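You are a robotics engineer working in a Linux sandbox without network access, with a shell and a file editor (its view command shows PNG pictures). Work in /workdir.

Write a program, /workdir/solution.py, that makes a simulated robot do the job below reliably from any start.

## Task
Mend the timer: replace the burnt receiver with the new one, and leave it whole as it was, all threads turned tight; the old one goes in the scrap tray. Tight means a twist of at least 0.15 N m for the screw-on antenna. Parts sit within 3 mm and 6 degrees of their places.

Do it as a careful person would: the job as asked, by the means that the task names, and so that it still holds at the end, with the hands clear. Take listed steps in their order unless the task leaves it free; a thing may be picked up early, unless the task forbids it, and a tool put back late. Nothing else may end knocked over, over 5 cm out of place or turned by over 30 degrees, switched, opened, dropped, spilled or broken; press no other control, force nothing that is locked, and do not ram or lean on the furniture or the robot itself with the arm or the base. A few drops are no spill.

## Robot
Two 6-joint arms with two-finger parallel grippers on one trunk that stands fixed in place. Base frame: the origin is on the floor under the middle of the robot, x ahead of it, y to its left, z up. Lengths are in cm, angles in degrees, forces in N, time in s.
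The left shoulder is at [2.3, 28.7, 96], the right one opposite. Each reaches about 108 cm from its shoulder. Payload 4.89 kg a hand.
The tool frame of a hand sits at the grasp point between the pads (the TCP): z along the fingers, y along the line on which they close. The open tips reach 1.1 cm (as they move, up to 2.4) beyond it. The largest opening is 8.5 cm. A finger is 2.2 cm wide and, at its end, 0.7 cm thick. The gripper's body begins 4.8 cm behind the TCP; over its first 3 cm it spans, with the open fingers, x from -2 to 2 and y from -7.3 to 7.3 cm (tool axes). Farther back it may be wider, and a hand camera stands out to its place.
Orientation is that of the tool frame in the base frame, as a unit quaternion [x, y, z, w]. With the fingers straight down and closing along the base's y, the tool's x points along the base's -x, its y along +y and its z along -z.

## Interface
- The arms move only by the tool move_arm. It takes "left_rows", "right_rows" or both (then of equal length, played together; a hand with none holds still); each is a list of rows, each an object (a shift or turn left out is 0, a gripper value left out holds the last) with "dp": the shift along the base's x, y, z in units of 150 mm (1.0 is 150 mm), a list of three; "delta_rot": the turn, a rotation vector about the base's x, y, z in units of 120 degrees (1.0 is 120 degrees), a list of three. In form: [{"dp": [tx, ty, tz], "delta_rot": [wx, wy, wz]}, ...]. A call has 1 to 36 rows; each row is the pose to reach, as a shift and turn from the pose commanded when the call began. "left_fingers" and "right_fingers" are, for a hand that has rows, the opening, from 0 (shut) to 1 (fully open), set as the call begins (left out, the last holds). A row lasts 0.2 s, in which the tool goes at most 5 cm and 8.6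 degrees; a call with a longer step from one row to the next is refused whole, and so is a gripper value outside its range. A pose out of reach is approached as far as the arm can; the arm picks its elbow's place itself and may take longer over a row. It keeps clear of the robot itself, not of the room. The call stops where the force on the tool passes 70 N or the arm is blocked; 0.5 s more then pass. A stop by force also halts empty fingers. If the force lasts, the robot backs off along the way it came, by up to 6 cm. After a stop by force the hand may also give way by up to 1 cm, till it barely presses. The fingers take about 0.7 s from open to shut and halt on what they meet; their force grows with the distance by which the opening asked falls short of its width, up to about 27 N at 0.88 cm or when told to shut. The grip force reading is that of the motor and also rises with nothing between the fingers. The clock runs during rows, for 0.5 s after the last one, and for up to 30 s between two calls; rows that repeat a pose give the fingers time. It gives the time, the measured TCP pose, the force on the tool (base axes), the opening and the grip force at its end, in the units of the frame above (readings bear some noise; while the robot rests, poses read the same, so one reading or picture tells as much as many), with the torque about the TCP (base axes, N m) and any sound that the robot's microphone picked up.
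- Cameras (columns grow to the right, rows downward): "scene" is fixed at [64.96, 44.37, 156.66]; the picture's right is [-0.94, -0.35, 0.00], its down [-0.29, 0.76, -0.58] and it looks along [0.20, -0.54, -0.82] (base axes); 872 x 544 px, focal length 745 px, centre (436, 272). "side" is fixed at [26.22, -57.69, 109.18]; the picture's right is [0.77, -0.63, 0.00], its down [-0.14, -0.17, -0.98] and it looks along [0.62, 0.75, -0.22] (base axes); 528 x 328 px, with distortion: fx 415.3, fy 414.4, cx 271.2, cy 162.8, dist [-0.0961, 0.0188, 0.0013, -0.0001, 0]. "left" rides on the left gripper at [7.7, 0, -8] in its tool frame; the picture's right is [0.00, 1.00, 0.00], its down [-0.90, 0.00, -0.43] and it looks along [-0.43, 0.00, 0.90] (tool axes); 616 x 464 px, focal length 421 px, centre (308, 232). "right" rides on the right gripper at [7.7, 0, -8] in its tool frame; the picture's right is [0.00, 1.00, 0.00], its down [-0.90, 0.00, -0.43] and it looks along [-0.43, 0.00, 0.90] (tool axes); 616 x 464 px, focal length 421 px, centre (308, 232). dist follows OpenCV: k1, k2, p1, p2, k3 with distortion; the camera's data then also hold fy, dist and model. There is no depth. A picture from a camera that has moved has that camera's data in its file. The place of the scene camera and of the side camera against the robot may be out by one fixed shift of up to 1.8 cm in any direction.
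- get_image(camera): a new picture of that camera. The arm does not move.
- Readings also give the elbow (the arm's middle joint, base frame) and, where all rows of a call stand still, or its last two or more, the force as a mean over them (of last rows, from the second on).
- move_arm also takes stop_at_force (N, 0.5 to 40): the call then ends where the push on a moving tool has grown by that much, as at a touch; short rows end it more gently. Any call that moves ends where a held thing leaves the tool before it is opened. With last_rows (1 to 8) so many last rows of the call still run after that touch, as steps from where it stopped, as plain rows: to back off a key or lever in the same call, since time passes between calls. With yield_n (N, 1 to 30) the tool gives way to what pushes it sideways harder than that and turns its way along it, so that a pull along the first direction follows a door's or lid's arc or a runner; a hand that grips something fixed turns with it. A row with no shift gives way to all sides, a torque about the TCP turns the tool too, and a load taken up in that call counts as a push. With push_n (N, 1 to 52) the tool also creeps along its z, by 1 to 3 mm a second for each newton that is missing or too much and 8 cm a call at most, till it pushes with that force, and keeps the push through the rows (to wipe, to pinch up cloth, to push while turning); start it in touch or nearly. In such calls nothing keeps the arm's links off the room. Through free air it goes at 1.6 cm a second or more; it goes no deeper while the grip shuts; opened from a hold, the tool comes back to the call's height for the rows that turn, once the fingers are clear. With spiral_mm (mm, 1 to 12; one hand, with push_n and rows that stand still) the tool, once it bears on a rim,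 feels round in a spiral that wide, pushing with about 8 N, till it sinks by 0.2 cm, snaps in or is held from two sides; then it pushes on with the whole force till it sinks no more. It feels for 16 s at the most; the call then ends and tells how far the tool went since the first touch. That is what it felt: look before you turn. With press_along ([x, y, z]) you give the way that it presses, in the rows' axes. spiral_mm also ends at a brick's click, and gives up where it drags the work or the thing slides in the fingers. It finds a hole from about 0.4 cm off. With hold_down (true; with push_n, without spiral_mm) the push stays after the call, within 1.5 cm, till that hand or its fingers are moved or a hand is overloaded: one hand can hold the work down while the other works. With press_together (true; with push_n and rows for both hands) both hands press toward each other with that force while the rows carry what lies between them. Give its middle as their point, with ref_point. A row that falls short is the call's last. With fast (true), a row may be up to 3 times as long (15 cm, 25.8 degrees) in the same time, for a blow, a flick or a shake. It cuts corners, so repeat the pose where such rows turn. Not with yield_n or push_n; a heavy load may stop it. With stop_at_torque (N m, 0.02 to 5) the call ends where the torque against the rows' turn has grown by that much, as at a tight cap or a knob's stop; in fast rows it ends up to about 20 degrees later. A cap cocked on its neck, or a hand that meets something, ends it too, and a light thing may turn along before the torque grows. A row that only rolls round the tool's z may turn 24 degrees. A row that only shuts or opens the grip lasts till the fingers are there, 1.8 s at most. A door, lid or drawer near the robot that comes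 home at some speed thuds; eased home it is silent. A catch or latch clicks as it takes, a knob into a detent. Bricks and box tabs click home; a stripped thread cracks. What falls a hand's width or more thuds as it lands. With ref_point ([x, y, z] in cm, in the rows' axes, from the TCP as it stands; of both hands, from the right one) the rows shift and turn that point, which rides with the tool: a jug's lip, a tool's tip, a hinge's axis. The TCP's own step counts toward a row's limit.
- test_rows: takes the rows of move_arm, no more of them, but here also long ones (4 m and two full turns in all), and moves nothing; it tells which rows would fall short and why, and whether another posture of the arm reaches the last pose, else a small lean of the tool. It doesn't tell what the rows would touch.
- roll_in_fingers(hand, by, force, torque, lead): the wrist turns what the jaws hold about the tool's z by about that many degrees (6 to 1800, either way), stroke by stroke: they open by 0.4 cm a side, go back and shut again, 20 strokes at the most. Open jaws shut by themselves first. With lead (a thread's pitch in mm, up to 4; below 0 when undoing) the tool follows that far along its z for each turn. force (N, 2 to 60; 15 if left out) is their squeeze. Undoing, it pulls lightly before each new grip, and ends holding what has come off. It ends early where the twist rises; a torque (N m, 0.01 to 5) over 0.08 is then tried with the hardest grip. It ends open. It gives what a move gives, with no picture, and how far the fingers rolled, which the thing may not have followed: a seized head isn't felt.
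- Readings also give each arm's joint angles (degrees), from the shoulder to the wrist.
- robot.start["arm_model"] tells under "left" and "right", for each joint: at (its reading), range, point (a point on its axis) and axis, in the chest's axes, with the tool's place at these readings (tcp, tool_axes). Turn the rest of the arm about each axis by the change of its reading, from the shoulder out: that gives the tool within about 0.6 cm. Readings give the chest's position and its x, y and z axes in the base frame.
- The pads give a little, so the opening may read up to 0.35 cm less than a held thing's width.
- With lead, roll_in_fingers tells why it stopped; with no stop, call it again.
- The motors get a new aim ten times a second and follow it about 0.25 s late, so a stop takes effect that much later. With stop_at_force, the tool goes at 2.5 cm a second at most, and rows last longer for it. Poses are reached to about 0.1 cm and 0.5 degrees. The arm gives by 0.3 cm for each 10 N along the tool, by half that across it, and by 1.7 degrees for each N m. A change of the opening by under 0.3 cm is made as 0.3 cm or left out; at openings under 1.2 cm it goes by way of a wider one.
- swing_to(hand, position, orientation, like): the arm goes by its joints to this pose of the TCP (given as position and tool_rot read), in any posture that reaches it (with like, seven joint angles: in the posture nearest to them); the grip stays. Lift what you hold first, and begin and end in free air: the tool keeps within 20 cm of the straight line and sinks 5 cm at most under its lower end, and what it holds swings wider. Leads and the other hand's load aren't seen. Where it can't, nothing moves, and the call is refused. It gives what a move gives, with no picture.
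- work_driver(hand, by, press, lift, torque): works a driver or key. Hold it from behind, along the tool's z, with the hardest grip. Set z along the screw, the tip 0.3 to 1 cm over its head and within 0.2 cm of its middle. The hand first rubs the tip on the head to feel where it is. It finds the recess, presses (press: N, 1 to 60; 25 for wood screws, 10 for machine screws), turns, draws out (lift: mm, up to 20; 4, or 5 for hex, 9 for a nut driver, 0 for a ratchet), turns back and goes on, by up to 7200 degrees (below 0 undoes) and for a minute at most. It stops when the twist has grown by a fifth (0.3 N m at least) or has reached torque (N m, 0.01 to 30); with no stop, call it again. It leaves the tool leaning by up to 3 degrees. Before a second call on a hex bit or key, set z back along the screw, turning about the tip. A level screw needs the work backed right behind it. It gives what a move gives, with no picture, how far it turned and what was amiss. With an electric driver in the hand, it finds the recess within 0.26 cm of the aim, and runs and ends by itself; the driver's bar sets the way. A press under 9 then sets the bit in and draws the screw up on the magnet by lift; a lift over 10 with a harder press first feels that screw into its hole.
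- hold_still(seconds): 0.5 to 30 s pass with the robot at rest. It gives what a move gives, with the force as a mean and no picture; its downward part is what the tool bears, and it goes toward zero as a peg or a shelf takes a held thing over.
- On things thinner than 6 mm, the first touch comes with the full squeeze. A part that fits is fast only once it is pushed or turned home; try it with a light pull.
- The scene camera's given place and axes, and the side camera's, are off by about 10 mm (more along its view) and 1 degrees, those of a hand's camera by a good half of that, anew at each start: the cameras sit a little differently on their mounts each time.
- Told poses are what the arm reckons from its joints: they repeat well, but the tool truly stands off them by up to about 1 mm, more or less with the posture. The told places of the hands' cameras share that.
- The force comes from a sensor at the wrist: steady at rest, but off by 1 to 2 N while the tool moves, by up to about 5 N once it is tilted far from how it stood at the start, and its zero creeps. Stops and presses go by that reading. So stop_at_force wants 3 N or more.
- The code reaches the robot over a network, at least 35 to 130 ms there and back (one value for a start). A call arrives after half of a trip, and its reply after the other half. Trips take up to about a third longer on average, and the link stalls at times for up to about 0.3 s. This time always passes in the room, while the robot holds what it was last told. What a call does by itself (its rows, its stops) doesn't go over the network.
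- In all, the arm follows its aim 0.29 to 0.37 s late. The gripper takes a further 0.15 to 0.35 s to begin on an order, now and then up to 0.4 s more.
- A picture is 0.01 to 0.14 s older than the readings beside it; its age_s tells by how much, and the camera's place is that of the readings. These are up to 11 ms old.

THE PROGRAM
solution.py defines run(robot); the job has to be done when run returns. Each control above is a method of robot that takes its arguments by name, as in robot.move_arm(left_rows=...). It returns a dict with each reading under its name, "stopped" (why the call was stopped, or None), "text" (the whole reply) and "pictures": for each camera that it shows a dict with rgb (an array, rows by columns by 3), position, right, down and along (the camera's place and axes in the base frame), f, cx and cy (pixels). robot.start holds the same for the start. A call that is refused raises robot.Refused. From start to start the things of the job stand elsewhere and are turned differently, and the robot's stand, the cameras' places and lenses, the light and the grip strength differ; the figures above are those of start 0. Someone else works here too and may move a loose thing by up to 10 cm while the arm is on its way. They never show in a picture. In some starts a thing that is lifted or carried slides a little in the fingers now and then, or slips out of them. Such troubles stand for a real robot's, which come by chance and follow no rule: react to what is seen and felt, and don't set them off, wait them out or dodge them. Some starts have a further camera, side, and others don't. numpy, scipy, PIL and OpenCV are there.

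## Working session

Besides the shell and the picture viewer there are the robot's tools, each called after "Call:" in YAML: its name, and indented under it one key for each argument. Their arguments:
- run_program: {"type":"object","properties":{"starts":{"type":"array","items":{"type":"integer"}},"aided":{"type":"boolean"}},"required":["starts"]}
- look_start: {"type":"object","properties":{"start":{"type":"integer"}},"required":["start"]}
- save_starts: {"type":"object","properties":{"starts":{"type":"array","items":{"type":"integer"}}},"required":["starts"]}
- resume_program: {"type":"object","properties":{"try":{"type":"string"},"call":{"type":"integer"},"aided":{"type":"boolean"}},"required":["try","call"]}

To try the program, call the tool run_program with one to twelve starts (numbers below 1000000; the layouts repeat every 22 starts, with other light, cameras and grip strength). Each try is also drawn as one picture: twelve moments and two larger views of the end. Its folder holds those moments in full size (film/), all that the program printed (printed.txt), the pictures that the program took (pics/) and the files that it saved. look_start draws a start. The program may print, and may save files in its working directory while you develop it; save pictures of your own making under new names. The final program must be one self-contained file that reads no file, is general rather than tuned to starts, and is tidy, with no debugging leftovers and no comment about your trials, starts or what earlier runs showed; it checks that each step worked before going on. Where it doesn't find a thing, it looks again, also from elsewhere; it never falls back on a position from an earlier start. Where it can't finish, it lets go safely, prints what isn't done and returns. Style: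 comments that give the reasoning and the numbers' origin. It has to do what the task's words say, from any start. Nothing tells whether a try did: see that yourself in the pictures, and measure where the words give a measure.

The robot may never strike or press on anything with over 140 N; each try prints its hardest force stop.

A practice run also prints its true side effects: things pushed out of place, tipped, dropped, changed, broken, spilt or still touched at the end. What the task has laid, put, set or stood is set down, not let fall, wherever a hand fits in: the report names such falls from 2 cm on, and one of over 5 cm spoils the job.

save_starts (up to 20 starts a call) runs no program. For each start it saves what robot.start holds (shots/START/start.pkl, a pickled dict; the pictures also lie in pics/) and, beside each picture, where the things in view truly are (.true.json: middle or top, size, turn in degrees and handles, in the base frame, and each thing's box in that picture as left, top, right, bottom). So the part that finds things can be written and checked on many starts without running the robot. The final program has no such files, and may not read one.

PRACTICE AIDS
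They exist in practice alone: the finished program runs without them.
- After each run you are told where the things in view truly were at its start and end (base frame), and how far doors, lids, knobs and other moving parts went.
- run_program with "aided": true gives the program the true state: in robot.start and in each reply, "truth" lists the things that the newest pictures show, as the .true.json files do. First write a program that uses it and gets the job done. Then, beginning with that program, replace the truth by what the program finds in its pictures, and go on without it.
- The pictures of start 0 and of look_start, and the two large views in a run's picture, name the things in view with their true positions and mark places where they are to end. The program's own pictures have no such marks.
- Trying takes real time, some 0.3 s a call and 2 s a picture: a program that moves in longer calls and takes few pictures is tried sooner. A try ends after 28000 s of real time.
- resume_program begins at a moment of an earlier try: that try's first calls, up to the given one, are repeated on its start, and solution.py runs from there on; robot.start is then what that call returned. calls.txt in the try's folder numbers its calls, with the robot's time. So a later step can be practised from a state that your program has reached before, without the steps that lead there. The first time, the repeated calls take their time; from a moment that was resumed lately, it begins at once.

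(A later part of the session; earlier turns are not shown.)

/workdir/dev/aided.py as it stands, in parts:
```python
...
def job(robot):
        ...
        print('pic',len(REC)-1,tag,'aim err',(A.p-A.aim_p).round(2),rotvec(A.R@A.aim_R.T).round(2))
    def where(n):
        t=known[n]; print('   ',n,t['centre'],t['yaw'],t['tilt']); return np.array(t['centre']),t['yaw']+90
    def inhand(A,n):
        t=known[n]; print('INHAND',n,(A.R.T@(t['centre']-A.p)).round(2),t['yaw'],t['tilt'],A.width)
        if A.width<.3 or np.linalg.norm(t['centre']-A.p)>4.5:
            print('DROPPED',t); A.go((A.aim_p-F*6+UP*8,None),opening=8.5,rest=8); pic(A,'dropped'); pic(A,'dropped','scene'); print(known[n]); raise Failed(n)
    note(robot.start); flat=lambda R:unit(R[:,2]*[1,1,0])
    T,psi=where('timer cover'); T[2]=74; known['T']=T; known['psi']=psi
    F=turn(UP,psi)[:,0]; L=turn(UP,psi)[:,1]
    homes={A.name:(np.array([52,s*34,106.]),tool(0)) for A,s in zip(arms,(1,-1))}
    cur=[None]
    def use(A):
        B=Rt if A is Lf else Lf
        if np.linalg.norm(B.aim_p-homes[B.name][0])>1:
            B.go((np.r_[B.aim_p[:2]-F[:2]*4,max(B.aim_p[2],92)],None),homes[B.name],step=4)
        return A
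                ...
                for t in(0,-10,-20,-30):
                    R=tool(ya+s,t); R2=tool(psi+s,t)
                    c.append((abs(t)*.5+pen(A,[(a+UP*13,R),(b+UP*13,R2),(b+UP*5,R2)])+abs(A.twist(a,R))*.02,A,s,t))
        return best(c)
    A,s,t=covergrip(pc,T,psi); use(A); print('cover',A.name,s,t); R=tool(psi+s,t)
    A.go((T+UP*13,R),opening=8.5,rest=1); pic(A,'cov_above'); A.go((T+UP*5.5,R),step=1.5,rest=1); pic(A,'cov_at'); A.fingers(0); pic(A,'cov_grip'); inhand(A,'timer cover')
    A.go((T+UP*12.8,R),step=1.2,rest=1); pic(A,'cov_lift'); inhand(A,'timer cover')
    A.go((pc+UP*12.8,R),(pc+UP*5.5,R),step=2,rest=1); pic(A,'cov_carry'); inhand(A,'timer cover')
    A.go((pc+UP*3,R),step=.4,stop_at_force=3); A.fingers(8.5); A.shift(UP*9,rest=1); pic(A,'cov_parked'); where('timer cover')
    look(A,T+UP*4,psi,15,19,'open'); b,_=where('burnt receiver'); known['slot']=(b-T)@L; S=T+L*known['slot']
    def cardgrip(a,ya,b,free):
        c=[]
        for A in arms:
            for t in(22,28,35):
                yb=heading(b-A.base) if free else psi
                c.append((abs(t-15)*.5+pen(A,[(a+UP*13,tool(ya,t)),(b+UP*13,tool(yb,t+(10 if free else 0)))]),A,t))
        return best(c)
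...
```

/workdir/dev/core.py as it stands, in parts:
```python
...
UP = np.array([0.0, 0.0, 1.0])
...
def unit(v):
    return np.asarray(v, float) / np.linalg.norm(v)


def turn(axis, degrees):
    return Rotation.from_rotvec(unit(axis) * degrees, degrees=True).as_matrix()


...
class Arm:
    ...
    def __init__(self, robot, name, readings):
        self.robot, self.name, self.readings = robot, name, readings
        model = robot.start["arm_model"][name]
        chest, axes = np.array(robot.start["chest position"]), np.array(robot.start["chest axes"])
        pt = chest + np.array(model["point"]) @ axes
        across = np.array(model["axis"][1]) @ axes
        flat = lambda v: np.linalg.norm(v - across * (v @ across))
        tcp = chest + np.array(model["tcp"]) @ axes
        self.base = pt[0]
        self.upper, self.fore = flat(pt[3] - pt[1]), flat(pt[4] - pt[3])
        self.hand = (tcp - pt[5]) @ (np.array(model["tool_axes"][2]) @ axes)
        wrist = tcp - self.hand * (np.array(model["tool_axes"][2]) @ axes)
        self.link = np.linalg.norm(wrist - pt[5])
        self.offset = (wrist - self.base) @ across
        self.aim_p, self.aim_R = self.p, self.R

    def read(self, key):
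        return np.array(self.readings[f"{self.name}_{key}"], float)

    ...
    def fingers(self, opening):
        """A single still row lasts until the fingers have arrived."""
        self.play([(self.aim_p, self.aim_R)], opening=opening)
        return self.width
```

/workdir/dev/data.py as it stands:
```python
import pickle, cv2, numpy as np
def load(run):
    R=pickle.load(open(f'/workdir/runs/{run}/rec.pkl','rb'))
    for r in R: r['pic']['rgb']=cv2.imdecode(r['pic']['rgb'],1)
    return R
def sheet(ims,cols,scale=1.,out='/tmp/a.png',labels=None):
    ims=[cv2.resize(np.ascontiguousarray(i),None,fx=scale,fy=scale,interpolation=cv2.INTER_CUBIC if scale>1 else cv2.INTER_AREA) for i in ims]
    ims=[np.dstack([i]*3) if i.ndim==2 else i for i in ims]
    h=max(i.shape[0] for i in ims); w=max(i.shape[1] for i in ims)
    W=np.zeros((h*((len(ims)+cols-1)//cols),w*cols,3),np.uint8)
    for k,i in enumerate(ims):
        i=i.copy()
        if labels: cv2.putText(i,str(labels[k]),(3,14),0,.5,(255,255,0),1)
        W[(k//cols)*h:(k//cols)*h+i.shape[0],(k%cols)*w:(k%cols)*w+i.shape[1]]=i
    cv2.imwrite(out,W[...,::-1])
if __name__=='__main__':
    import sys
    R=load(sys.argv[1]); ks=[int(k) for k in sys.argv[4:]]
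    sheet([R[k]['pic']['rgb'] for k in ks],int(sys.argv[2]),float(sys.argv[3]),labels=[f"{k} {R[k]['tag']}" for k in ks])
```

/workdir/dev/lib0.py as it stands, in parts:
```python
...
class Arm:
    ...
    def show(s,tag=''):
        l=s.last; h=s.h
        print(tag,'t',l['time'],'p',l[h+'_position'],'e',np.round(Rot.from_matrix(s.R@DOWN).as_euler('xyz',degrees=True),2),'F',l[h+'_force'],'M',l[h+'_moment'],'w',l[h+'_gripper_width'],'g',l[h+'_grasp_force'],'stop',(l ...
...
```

View /tmp/a.png

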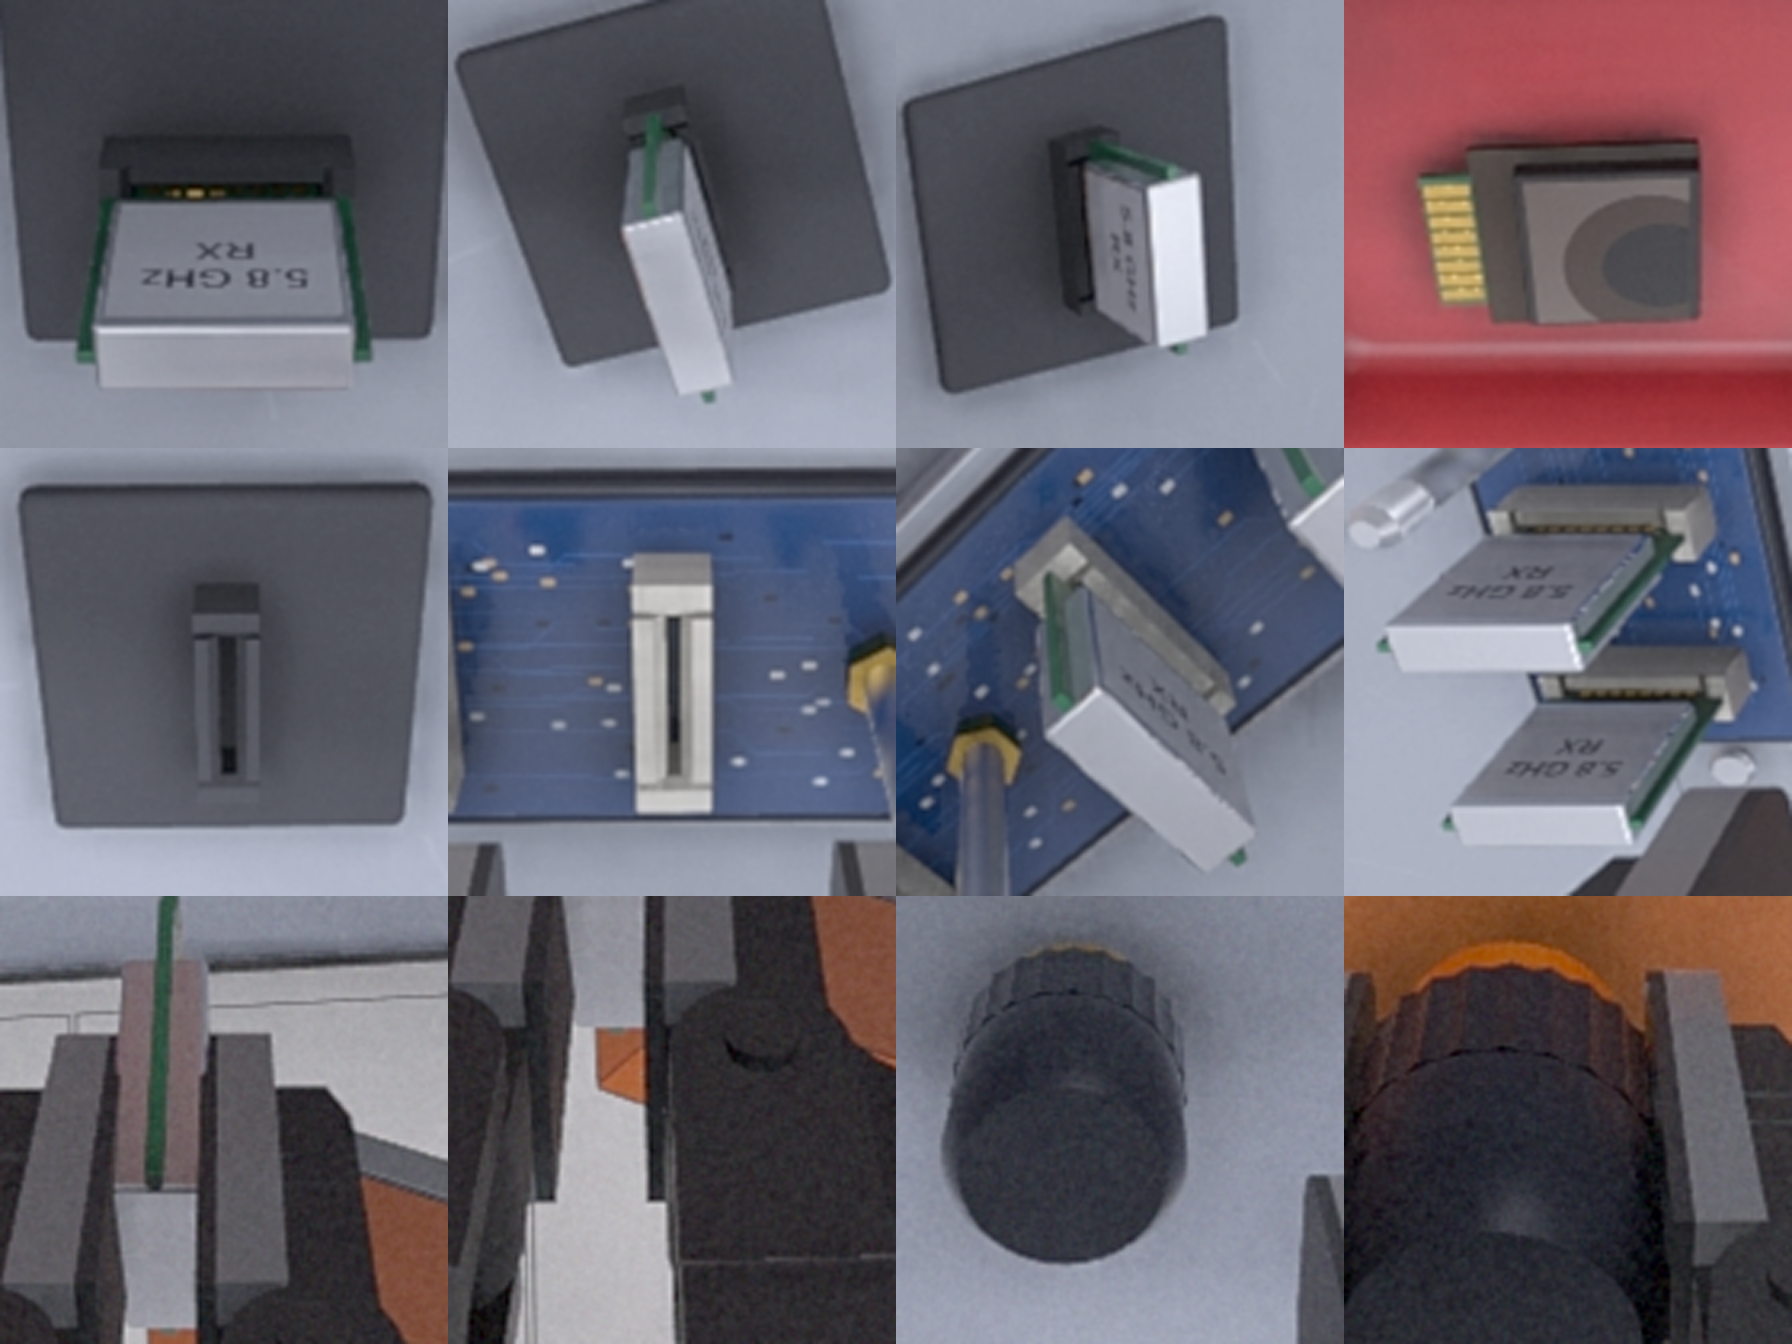

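```bash
cd /workdir; cat > dev/vis.py <<'EOF'
# ---------------------------------------------------------------- shapes
# Colour steps (inside minus outside) that mark an edge; ANY takes a step of any colour.
ORANGE, RED, DARK = unit([1, 0, -1]), unit([1, -1, 0]), unit([-1, -1, -1])
ANY = np.zeros(3)


class Shape:
    """A thing as points along its edges, in its own frame, and the boxes that may hide them."""

    def __init__(self):
        self.rows, self.solids = [], []

    def edge(self, a, b, n1, n2, inward, tint, crease, gap):
        a, b = np.array(a, float), np.array(b, float)
        n = max(1, int(round(np.linalg.norm(b - a) / gap)))
        for s in (np.arange(n) + 0.5) / n:
            self.rows.append(np.r_[a + (b - a) * s, unit(b - a), n1, n2, inward, tint, crease])

    def box(self, low, high, tint, gap=0.4, crease=True, trim=0.1, skip=()):
        """The twelve edges of a box, less their rounded ends; skip lists faces as (axis, sign)."""
        ends, eye = {-1: np.array(low, float), 1: np.array(high, float)}, np.eye(3)
        self.solids.append((ends[-1], ends[1]))
        for k in range(3):
            i, j = (k + 1) % 3, (k + 2) % 3
            for si in (-1, 1):
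                for sj in (-1, 1):
                    if (i, si) in skip or (j, sj) in skip or high[k] - low[k] < 3 * trim:
                        continue
                    at = eye[i] * ends[si][i] + eye[j] * ends[sj][j]
                    self.edge(at + eye[k] * (low[k] + trim), at + eye[k] * (high[k] - trim), eye[i] * si,
                              eye[j] * sj, -eye[i] * si - eye[j] * sj, tint, crease, gap)
        return self

    def patch(self, corners, normal, tint, gap):
        """A flat mark on a face."""
        corners = np.array(corners, float)
        for a, b in zip(corners, np.roll(corners, -1, 0)):
            inward = np.cross(normal, b - a)
            inward *= np.sign(inward @ (corners.mean(0) - a))
            self.edge(a, b, normal, -np.array(normal), unit(inward), tint, -1, gap)
        return self

    def lathe(self, profile, tint, sides=36):
        """A round body from (radius, height) pairs, bottom to top; only its outline counts."""
        out = lambda k: np.array([np.cos(2 * np.pi * k / sides), np.sin(2 * np.pi * k / sides), 0.0])
        slopes = [(0, -1)] + [unit([z1 - z0, r0 - r1]) for (r0, z0), (r1, z1) in zip(profile, profile[1:])] + [(0, 1)]
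        face = lambda i, k: out(k + 0.5) * slopes[i][0] + UP * slopes[i][1]
        for k in range(sides):
            for i, (r, z) in enumerate(profile):
                self.edge(out(k) * r + UP * z, out(k + 1) * r + UP * z, face(i, k), face(i + 1, k),
                          -face(i, k) - face(i + 1, k), tint, False, 9)
                if i:
                    self.edge(out(k) * profile[i - 1][0] + UP * profile[i - 1][1], out(k) * r + UP * z,
                              face(i, k - 1), face(i, k), -out(k), tint, False, 0.25)
        return self

    def done(self):
        rows = np.array(self.rows)
        self.at, self.along, self.n1, self.n2, self.inward, self.tint = (rows[:, k:k + 3] for k in range(0, 18, 3))
        self.crease = rows[:, 18]
        return self


def behind(eye, points, boxes, margin=0.04):
    """Which points are hidden from the eye by one of the boxes."""
    ray = points - eye
    ray = np.where(np.abs(ray) < 1e-9, 1e-9, ray)
    hidden = np.zeros(len(points), bool)
    for low, high in boxes:
        a, b = (low + margin - eye) / ray, (high - margin - eye) / ray
        near, far = np.minimum(a, b).max(1), np.maximum(a, b).min(1)
        hidden |= (near < far) & (near < 1) & (far > 0)
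    return hidden


def frame(p, R=np.eye(3)):
    M = np.eye(4)
    M[:3, :3], M[:3, 3] = R, p
    return M


def step_of(x):
    """Shift (cm) and rotation vector (degrees) as a frame."""
    return frame(x[:3], Rotation.from_rotvec(x[3:], degrees=True).as_matrix())


def apply(M, points):
    return np.asarray(points) @ M[:3, :3].T + M[:3, 3]


# ---------------------------------------------------------------- pictures
class View:
    """A picture with the place of its camera; for a hand camera also the hand's pose and opening."""

    def __init__(self, picture, arm=None):
        self.rgb = picture["rgb"].astype(np.float32)
        self.smooth = cv2.GaussianBlur(self.rgb, (0, 0), 0.7)
        self.size = self.rgb.shape[1::-1]
        axes = np.c_[picture["right"], picture["down"], picture["along"]]
        self.told = frame(picture["position"], Rotation.from_matrix(axes).as_matrix())
        self.f, self.centre = picture["f"], np.array([picture["cx"], picture["cy"]]) - 0.5
        self.arm = arm
        if arm:
            self.hand, self.width = frame(arm.p, arm.R), arm.width

    @property
    def camera(self):
        return self.told @ self.arm.mount if self.arm else self.told

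    def pixels(self, points):
        """Where points in the camera's frame lie in the picture."""
        return points[..., :2] / np.maximum(points[..., 2:], 0.5) * self.f + self.centre

    def project(self, points):
        return self.pixels(apply(np.linalg.inv(self.camera), points))

    def hit(self, pixel, height):
        """The points at this height that the pixels show."""
        pixel = np.asarray(pixel, float)
        camera = self.camera
        ray = np.concatenate([(pixel - self.centre) / self.f, np.ones_like(pixel[..., :1])], -1) @ camera[:3, :3].T
        return camera[:3, 3] + ray * (height - camera[2, 3]) / np.minimum(ray[..., 2:], -0.02)

    def clear(self, points, pad=0.12):
        """Which points (base frame) are in the picture and not behind the fingers."""
        uv = self.project(points)
        ok = np.all((uv > 3) & (uv < np.array(self.size) - 4), 1)
        if self.arm:
            inverse = np.linalg.inv(self.hand)
            ok &= ~behind(apply(inverse, self.camera[:3, 3]), apply(inverse, points), finger_boxes(self.width), -pad)
        return ok


def tip_depth(opening):
    """How far the fingertips reach beyond the TCP: 2.4 cm when nearly shut, 1.1 cm when wide open."""
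    return 2.4 - 1.3 * (max(opening - 1.2, 0) / 7.3) ** 2


def finger_boxes(opening):
    """Pad, finger and knuckle of both fingers, in the tool frame."""
    y, z = opening / 2, tip_depth(opening)
    right = [((-1.1, y, z - 3.75), (1.1, y + 0.7, z)), ((-0.75, y, z - 6), (0.75, y + 1.4, z - 0.9)),
             ((-1.9, y, z - 7), (1.9, y + 3.2, z - 4.2))]
    right = [(np.array(a), np.array(b)) for a, b in right]
    return right + [(np.array([a[0], -b[1], a[2]]), np.array([b[0], -a[1], b[2]])) for a, b in right]


def outline(shape, pose, view, others=()):
    """The edge points that the view should show, with their pixels, outward normals and tints."""
    eye = apply(np.linalg.inv(pose), view.camera[:3, 3])
    to_eye = eye - shape.at
    to_eye /= np.linalg.norm(to_eye, axis=1, keepdims=True)
    f1, f2 = (to_eye * shape.n1).sum(1), (to_eye * shape.n2).sum(1)
    rim = np.where(shape.crease < 0, f1 > 0.2, (f1 > 0) != (f2 > 0))
    keep = np.flatnonzero(rim | ((shape.crease > 0) & (np.minimum(f1, f2) > 0.15)))
    points = apply(pose, shape.at[keep])
    ok = ~behind(eye, shape.at[keep], shape.solids) & view.clear(points)
    for other, other_pose in others:
        inverse = np.linalg.inv(other_pose)
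        ok &= ~behind(apply(inverse, view.camera[:3, 3]), apply(inverse, points), other.solids, -0.1)
    keep, points = keep[ok], points[ok]
    uv = view.project(points)
    along = view.project(points + 0.02 * shape.along[keep] @ pose[:3, :3].T) - uv
    inward = view.project(points + 0.02 * shape.inward[keep] @ pose[:3, :3].T) - uv
    normal = along[:, ::-1] * [1, -1] / (np.linalg.norm(along, axis=1, keepdims=True) + 1e-9)
    normal *= np.where((normal * inward).sum(1) > 0, -1, 1)[:, None]
    return keep, uv, normal, shape.tint[keep] * rim[keep, None]


def sample(image, uv):
    uv = np.asarray(uv, np.float32)
    flat = uv.reshape(-1, 2)
    rows = -(-len(flat) // 1000)                      # remap takes no side longer than 32767
    grid = np.resize(flat, (max(rows, 1), 1000, 2))
    out = cv2.remap(image, grid, None, cv2.INTER_LINEAR, borderMode=cv2.BORDER_REPLICATE)
    return out.reshape(-1, *image.shape[2:])[:len(flat)].reshape(uv.shape[:-1] + image.shape[2:])


def nearest_edges(view, uv, normal, tint, reach):
    """Along each normal: how far off the best colour step lies (px), and how strong it is."""
    offsets = np.arange(-reach - 1, reach + 1.01, 0.5)
    line = uv[:, None] + normal[:, None] * offsets[:, None]
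    side = (normal[:, ::-1] * [1, -1])[:, None]
    colours = sum(sample(view.smooth, line + side * k) for k in (-1, 0, 1)) / 3
    step = colours[:, :-2] - colours[:, 2:]
    strength = np.where(tint.any(1)[:, None], (step * tint[:, None]).sum(2), np.linalg.norm(step, axis=2))
    offsets = offsets[1:-1]
    peak = (strength[:, 1:-1] >= strength[:, :-2]) & (strength[:, 1:-1] > strength[:, 2:])
    # The root keeps a strong edge nearby from outbidding a fair one in the right place.
    score = np.sqrt(np.maximum(strength[:, 1:-1], 0)) * peak * np.exp(-0.7 * (offsets[1:-1] / reach) ** 2)
    k, n = score.argmax(1) + 1, np.arange(len(uv))
    a, b, c = strength[n, k - 1], strength[n, k], strength[n, k + 1]
    shift = np.clip(0.25 * (a - c) / np.minimum(a - 2 * b + c, -1e-6), -0.3, 0.3)
    return offsets[k] + shift, np.where(score.max(1) > 0, b, 0)


def snap(shape, views, pose_of, spread, reaches, others=(), calibrate=None):
    """Fit a shape's edges to the pictures.

    pose_of(x, view) gives the thing's pose for the unknowns x, which start at 0 and are held there
    loosely by `spread`. calibrate(x) may set a camera mount from them. Returns x and the share of
    the expected edge points that were found within 1.2 px.
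    """
    spread = np.array(spread, float)
    x, share = np.zeros(len(spread)), 0.0

    def pixels(x, found):
        if calibrate:
            calibrate(x)
        return np.concatenate([(v.project(apply(pose_of(x, v), shape.at[keep])) * normal).sum(1)
                               for v, keep, normal in found])

    for reach in reaches:
        found, goal, weight = [], [], []
        for view in views:
            keep, uv, normal, tint = outline(shape, pose_of(x, view), view, others)
            if len(keep):
                offset, strength = nearest_edges(view, uv, normal, tint, reach)
                found.append((view, keep, normal))
                goal.append((uv * normal).sum(1) + offset)
                weight.append(np.clip((strength - 2) / 8, 0, 1))   # steps under 2 grey levels are grain
        if sum(map(len, goal)) < 12:
            return x, 0.0
        goal, weight = np.concatenate(goal), np.concatenate(weight)
        now = pixels(x, found)
        J = np.array([(pixels(x + d, found) - now) / 0.01 for d in np.eye(len(x)) * 0.01]).T
        dx = np.zeros(len(x))
        for scale in (reach, reach / 2, reach / 3, reach / 4, reach / 4):
            # Neighbouring edge points err together, so each counts as good to about 2 px only.
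            w = weight / (1 + ((goal - now - J @ dx) / scale) ** 2) ** 2 / 4
            dx = np.linalg.solve(J.T * w @ J + np.diag(spread ** -2), J.T * w @ (goal - now) - x / spread ** 2)
        x = x + dx
        share = np.mean(np.minimum(weight * 2, 1) * (np.abs(goal - pixels(x, found)) < 1.2))
    return x, share


def fit(shape, views, pose, spread, reaches=(8, 5, 3, 2, 2), others=()):
    """Refine a pose; spread holds six figures (cm, degrees; in the thing's axes), 0 for what is fixed."""
    free = np.flatnonzero(spread)
    moved = lambda x, view=None: pose @ step_of(np.eye(6)[:, free] @ x)
    x, share = snap(shape, views, moved, np.array(spread)[free], reaches, others)
    return moved(x), share
EOF
cat > dev/t.py <<'EOF'
import sys; sys.path.insert(0,'/workdir/dev')
from data import *
np.set_printoptions(precision=3,suppress=True,linewidth=160)
import os
def srcs(*n):
    for f in n: exec(open('/workdir/dev/'+f).read(),globals())
srcs('core.py','vis.py')
class FA:
    def __init__(s,n): s.name=n; s.mount=np.eye(4)
def views(run):
    arms={n:FA(n) for n in('left','right')}; out=[]
    for r in load(run):
        A=arms[r['hand']]; A.p,A.R,A.width=r['p'],r['R'],r['w']
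        v=View(r['pic'],A if r['cam']!='scene' else None); v.tag=r['tag']; v.truth=r['truth']; v.rec=r; out.append(v)
    return out
def tpose(v,name,k=0):
    t=[t for t in v.truth if t['name']==name and 'centre' in t][k]
    return frame(t['centre'],turn(UP,t['yaw']+90))
def draw(v,items,box=None,z=3,others=()):
    im=(255*(np.clip(v.rgb,0,255)/255)**.75).astype(np.uint8); pts=np.concatenate([outline(s,p,v,others)[1] for s,p in items])
    if box is None: c=(pts.min(0)+pts.max(0))/2; h=int((pts.max(0)-pts.min(0)).max()/2+10); box=(c,h)
    c,h=box; s=z*70/h
    M=np.array([[s,0,s*(h-c[0])],[0,s,s*(h-c[1])]]); im=cv2.warpAffine(im,M,(140*z,140*z),flags=cv2.INTER_CUBIC)
    for p in pts@M[:,:2].T+M[:,2]: cv2.circle(im,tuple((p*16).astype(int)),14,(0,255,0),-1,cv2.LINE_AA,4)
    return im
EOF
cat > /tmp/x.py <<'EOF'
import sys; sys.path.insert(0,'/workdir/dev')
from t import *
def cover(l0=3.2,pitch=.6,hl=1.6,hw=.09,W=2.8,L=7.9):
    s=Shape().box((-W,-L,-2.6),(W,L,2.6),ORANGE,gap=.6,trim=.3,crease=False,skip=[(2,-1)])
    for sg in(-1,1):
        for k in range(7):
            y=sg*(l0+k*pitch); s.patch([(-hl,y-hw,2.6),(hl,y-hw,2.6),(hl,y+hw,2.6),(-hl,y+hw,2.6)],UP,-ORANGE,.8)
    return s.done()
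V=views('010_start3')
# rectified look at the top face
v=[v for v in V if v.tag=='cov_parked'][0]; P=tpose(v,'timer cover')
g=np.stack(np.meshgrid(np.arange(-9,9,.02),np.arange(-4,4,.02)),-1)
X=np.dstack([g[...,1],g[...,0],np.full(g.shape[:2],2.6)])
im=sample(v.rgb,v.project(apply(P,X.reshape(-1,3))).reshape(g.shape))
o=im[...,0]-im[...,2]
for name,pr,ax in(('y',o[190:210].mean(0),np.arange(-9,9,.02)),):
    b=pr>np.percentile(pr,60)*.55; print(name,ax[np.flatnonzero(b[1:]!=b[:-1])])
k=np.argmin(o[200,150:200])+150; pr=o[:,k]; b=pr>pr.max()*.5; print(np.arange(-4,4,.02)[np.flatnonzero(b[1:]!=b[:-1])])
EOF
python3 /tmp/x.py
```

```text
y [-7.22 -6.46 -6.32 -5.88 -5.72 -5.3  -5.16 -4.72 -4.58 -4.16 -4.   -3.58 -3.42 -3.   -2.82  3.52  3.7   4.1   4.28  4.68  4.86  5.26  5.44  5.82  6.02  6.4
  6.6   6.98  7.18  7.94]
[-3.3  -2.1   0.88  2.06]
```

```bash
cd /workdir; ls; ls dev runs; cat dev/core.py
```

```text
dev
pics
runs
shots
solution.py
start0
dev:
aided.py
core.py
data.py
e1.py
e2.py
e3.py
e4.py
e5.py
e6.py
lib0.py
mont.py
t.py
vis.py

runs:
003_start0
004_start0
005_start0
006_start0
007_start8
008_start0
009_start1
009_start8
010_start1
010_start14
010_start15
010_start2
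010_start3
010_start7
import numpy as np
import cv2
from scipy import ndimage
from scipy.optimize import least_squares
from scipy.spatial.transform import Rotation

UP = np.array([0.0, 0.0, 1.0])
DOWN = np.diag([-1.0, 1.0, -1.0])   # fingers down, camera on the robot's side


class Failed(Exception):
    """A step can't be finished; the text says why."""


def unit(v):
    return np.asarray(v, float) / np.linalg.norm(v)


def turn(axis, degrees):
    return Rotation.from_rotvec(unit(axis) * degrees, degrees=True).as_matrix()


def rotvec(R):
    return Rotation.from_matrix(R).as_rotvec(degrees=True)


def heading(v):
    return np.degrees(np.arctan2(v[1], v[0]))


def wrap(angle, period=360.0):
    return (angle + period / 2) % period - period / 2


def tool(yaw, tilt=0.0, roll=0.0):
    """Fingers down; yaw is where the camera looks, tilt leans the wrist to the camera's side."""
    return turn(UP, yaw) @ turn([0, 1, 0], -tilt) @ turn([1, 0, 0], roll) @ DOWN


class Arm:
    """One arm: its reach, its straight moves and its fingers."""

    def __init__(self, robot, name, readings):
        self.robot, self.name, self.readings = robot, name, readings
        model = robot.start["arm_model"][name]
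        chest, axes = np.array(robot.start["chest position"]), np.array(robot.start["chest axes"])
        pt = chest + np.array(model["point"]) @ axes
        across = np.array(model["axis"][1]) @ axes
        flat = lambda v: np.linalg.norm(v - across * (v @ across))
        tcp = chest + np.array(model["tcp"]) @ axes
        self.base = pt[0]
        self.upper, self.fore = flat(pt[3] - pt[1]), flat(pt[4] - pt[3])
        self.hand = (tcp - pt[5]) @ (np.array(model["tool_axes"][2]) @ axes)
        wrist = tcp - self.hand * (np.array(model["tool_axes"][2]) @ axes)
        self.link = np.linalg.norm(wrist - pt[5])
        self.offset = (wrist - self.base) @ across
        self.aim_p, self.aim_R = self.p, self.R

    def read(self, key):
        return np.array(self.readings[f"{self.name}_{key}"], float)

    p = property(lambda self: self.read("position"))
    R = property(lambda self: Rotation.from_quat(self.read("tool_rot")).as_matrix())
    width = property(lambda self: float(self.read("gripper_width")))

    @property
    def force(self):
        return self.read("mean force" if f"{self.name}_mean force" in self.readings else "force")

    def _wrist(self, p, z):
        """Axis of the last joint but one, and the distance that upper arm and forearm must span."""
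        w = p - self.hand * z - self.base
        pan = np.arctan2(w[1], w[0]) - np.arcsin(np.clip(self.offset / np.hypot(w[0], w[1]), -1, 1))
        across = np.array([-np.sin(pan), np.cos(pan), 0.0])
        axis = unit(np.cross(z, across))
        return axis, np.linalg.norm(w - self.link * axis - self.offset * across)

    def slack(self, p, R):
        """By how many cm the arm could stretch farther at this pose."""
        return self.upper + self.fore - self._wrist(np.asarray(p, float), R[:, 2])[1]

    def twist(self, p, R):
        """The last joint's angle at this pose, counted anticlockwise as seen from the wrist."""
        axis = self._wrist(np.asarray(p, float), R[:, 2])[0]
        return np.degrees(np.arctan2(np.cross(axis, R[:, 0]) @ R[:, 2], -axis @ R[:, 0]))

    def twisted(self, p, z, twist):
        x = turn(-z, twist) @ -self._wrist(p, z)[0]
        return np.c_[x, np.cross(z, x), z]

    def _call(self, rows, **options):
        reply = self.robot.move_arm(**{f"{self.name}_rows": rows}, **options)
        self.readings.update(reply)
        LOG(self, rows, options, reply)
        return reply

    def play(self, poses, opening=None, **options):
        """Run through the poses, a row each. True if nothing stopped the arm on the way."""
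        if opening is not None:
            options[f"{self.name}_fingers"] = float(np.clip(opening / 8.5, 0, 1))
        while poses:
            rows, last, spun = [], self.aim_R, 0.0
            for p, R in poses[:36]:
                # A row's turn is a rotation vector from the call's start: keep it short of 180 degrees.
                spun += np.linalg.norm(rotvec(R @ last.T))
                if spun > 175:
                    break
                last = R
                rows.append({"dp": ((p - self.aim_p) / 15).tolist(),
                             "delta_rot": (rotvec(R @ self.aim_R.T) / 120).tolist()})
            reply = self._call(rows, **options)
            self.aim_p, self.aim_R = poses[len(rows) - 1]
            poses = poses[len(rows):]
            if reply["stopped"] or "push_n" in options:
                self.aim_p, self.aim_R = self.p, self.R
                return not reply["stopped"]
        return True

    def way(self, p0, R0, p1, R1, step):
        """Rows along a straight line, with the last joint turning evenly so that it never runs out."""
        t0, t1 = self.twist(p0, R0), self.twist(p1, R1)
        z0, z1 = R0[:, 2], R1[:, 2]
        lean = np.degrees(np.arccos(np.clip(z0 @ z1, -1, 1)))
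        whole = rotvec(R1 @ R0.T)
        n = int(max(1, np.ceil(np.linalg.norm(p1 - p0) / step)))
        if np.linalg.norm(whole) < 60 and abs(t1 - t0) < 120:
            n = int(max(n, np.ceil(np.linalg.norm(whole) / 7.5)))
            return [(p0 + (p1 - p0) * s, Rotation.from_rotvec(whole * s, degrees=True).as_matrix() @ R0)
                    for s in np.arange(1, n + 1) / n]
        n = int(max(n, np.ceil((abs(t1 - t0) + lean) / 7.5)))
        while True:
            poses = [(p0 + (p1 - p0) * s, self.twisted(p0 + (p1 - p0) * s, unit(z0 + (z1 - z0) * s), t0 + (t1 - t0) * s))
                     for s in np.arange(n + 1) / n]
            if max(np.linalg.norm(rotvec(b[1] @ a[1].T)) for a, b in zip(poses, poses[1:])) < 8.3:
                return poses[1:]
            n += 2

    def go(self, *stations, step=3.0, rest=0, **options):
        """Straight lines through stations (p, R); R None keeps the orientation."""
        poses, p0, R0 = [], self.aim_p, self.aim_R
        for p, R in stations:
            p, R = np.array(p, float), R0 if R is None else R
            poses += self.way(p0, R0, p, R, step)
            p0, R0 = p, R
        return self.play(poses + poses[-1:] * rest, **options)

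    def shift(self, by, **options):
        return self.go((self.aim_p + by, None), **options)

    def fingers(self, opening):
        """A single still row lasts until the fingers have arrived."""
        self.play([(self.aim_p, self.aim_R)], opening=opening)
        return self.width
```

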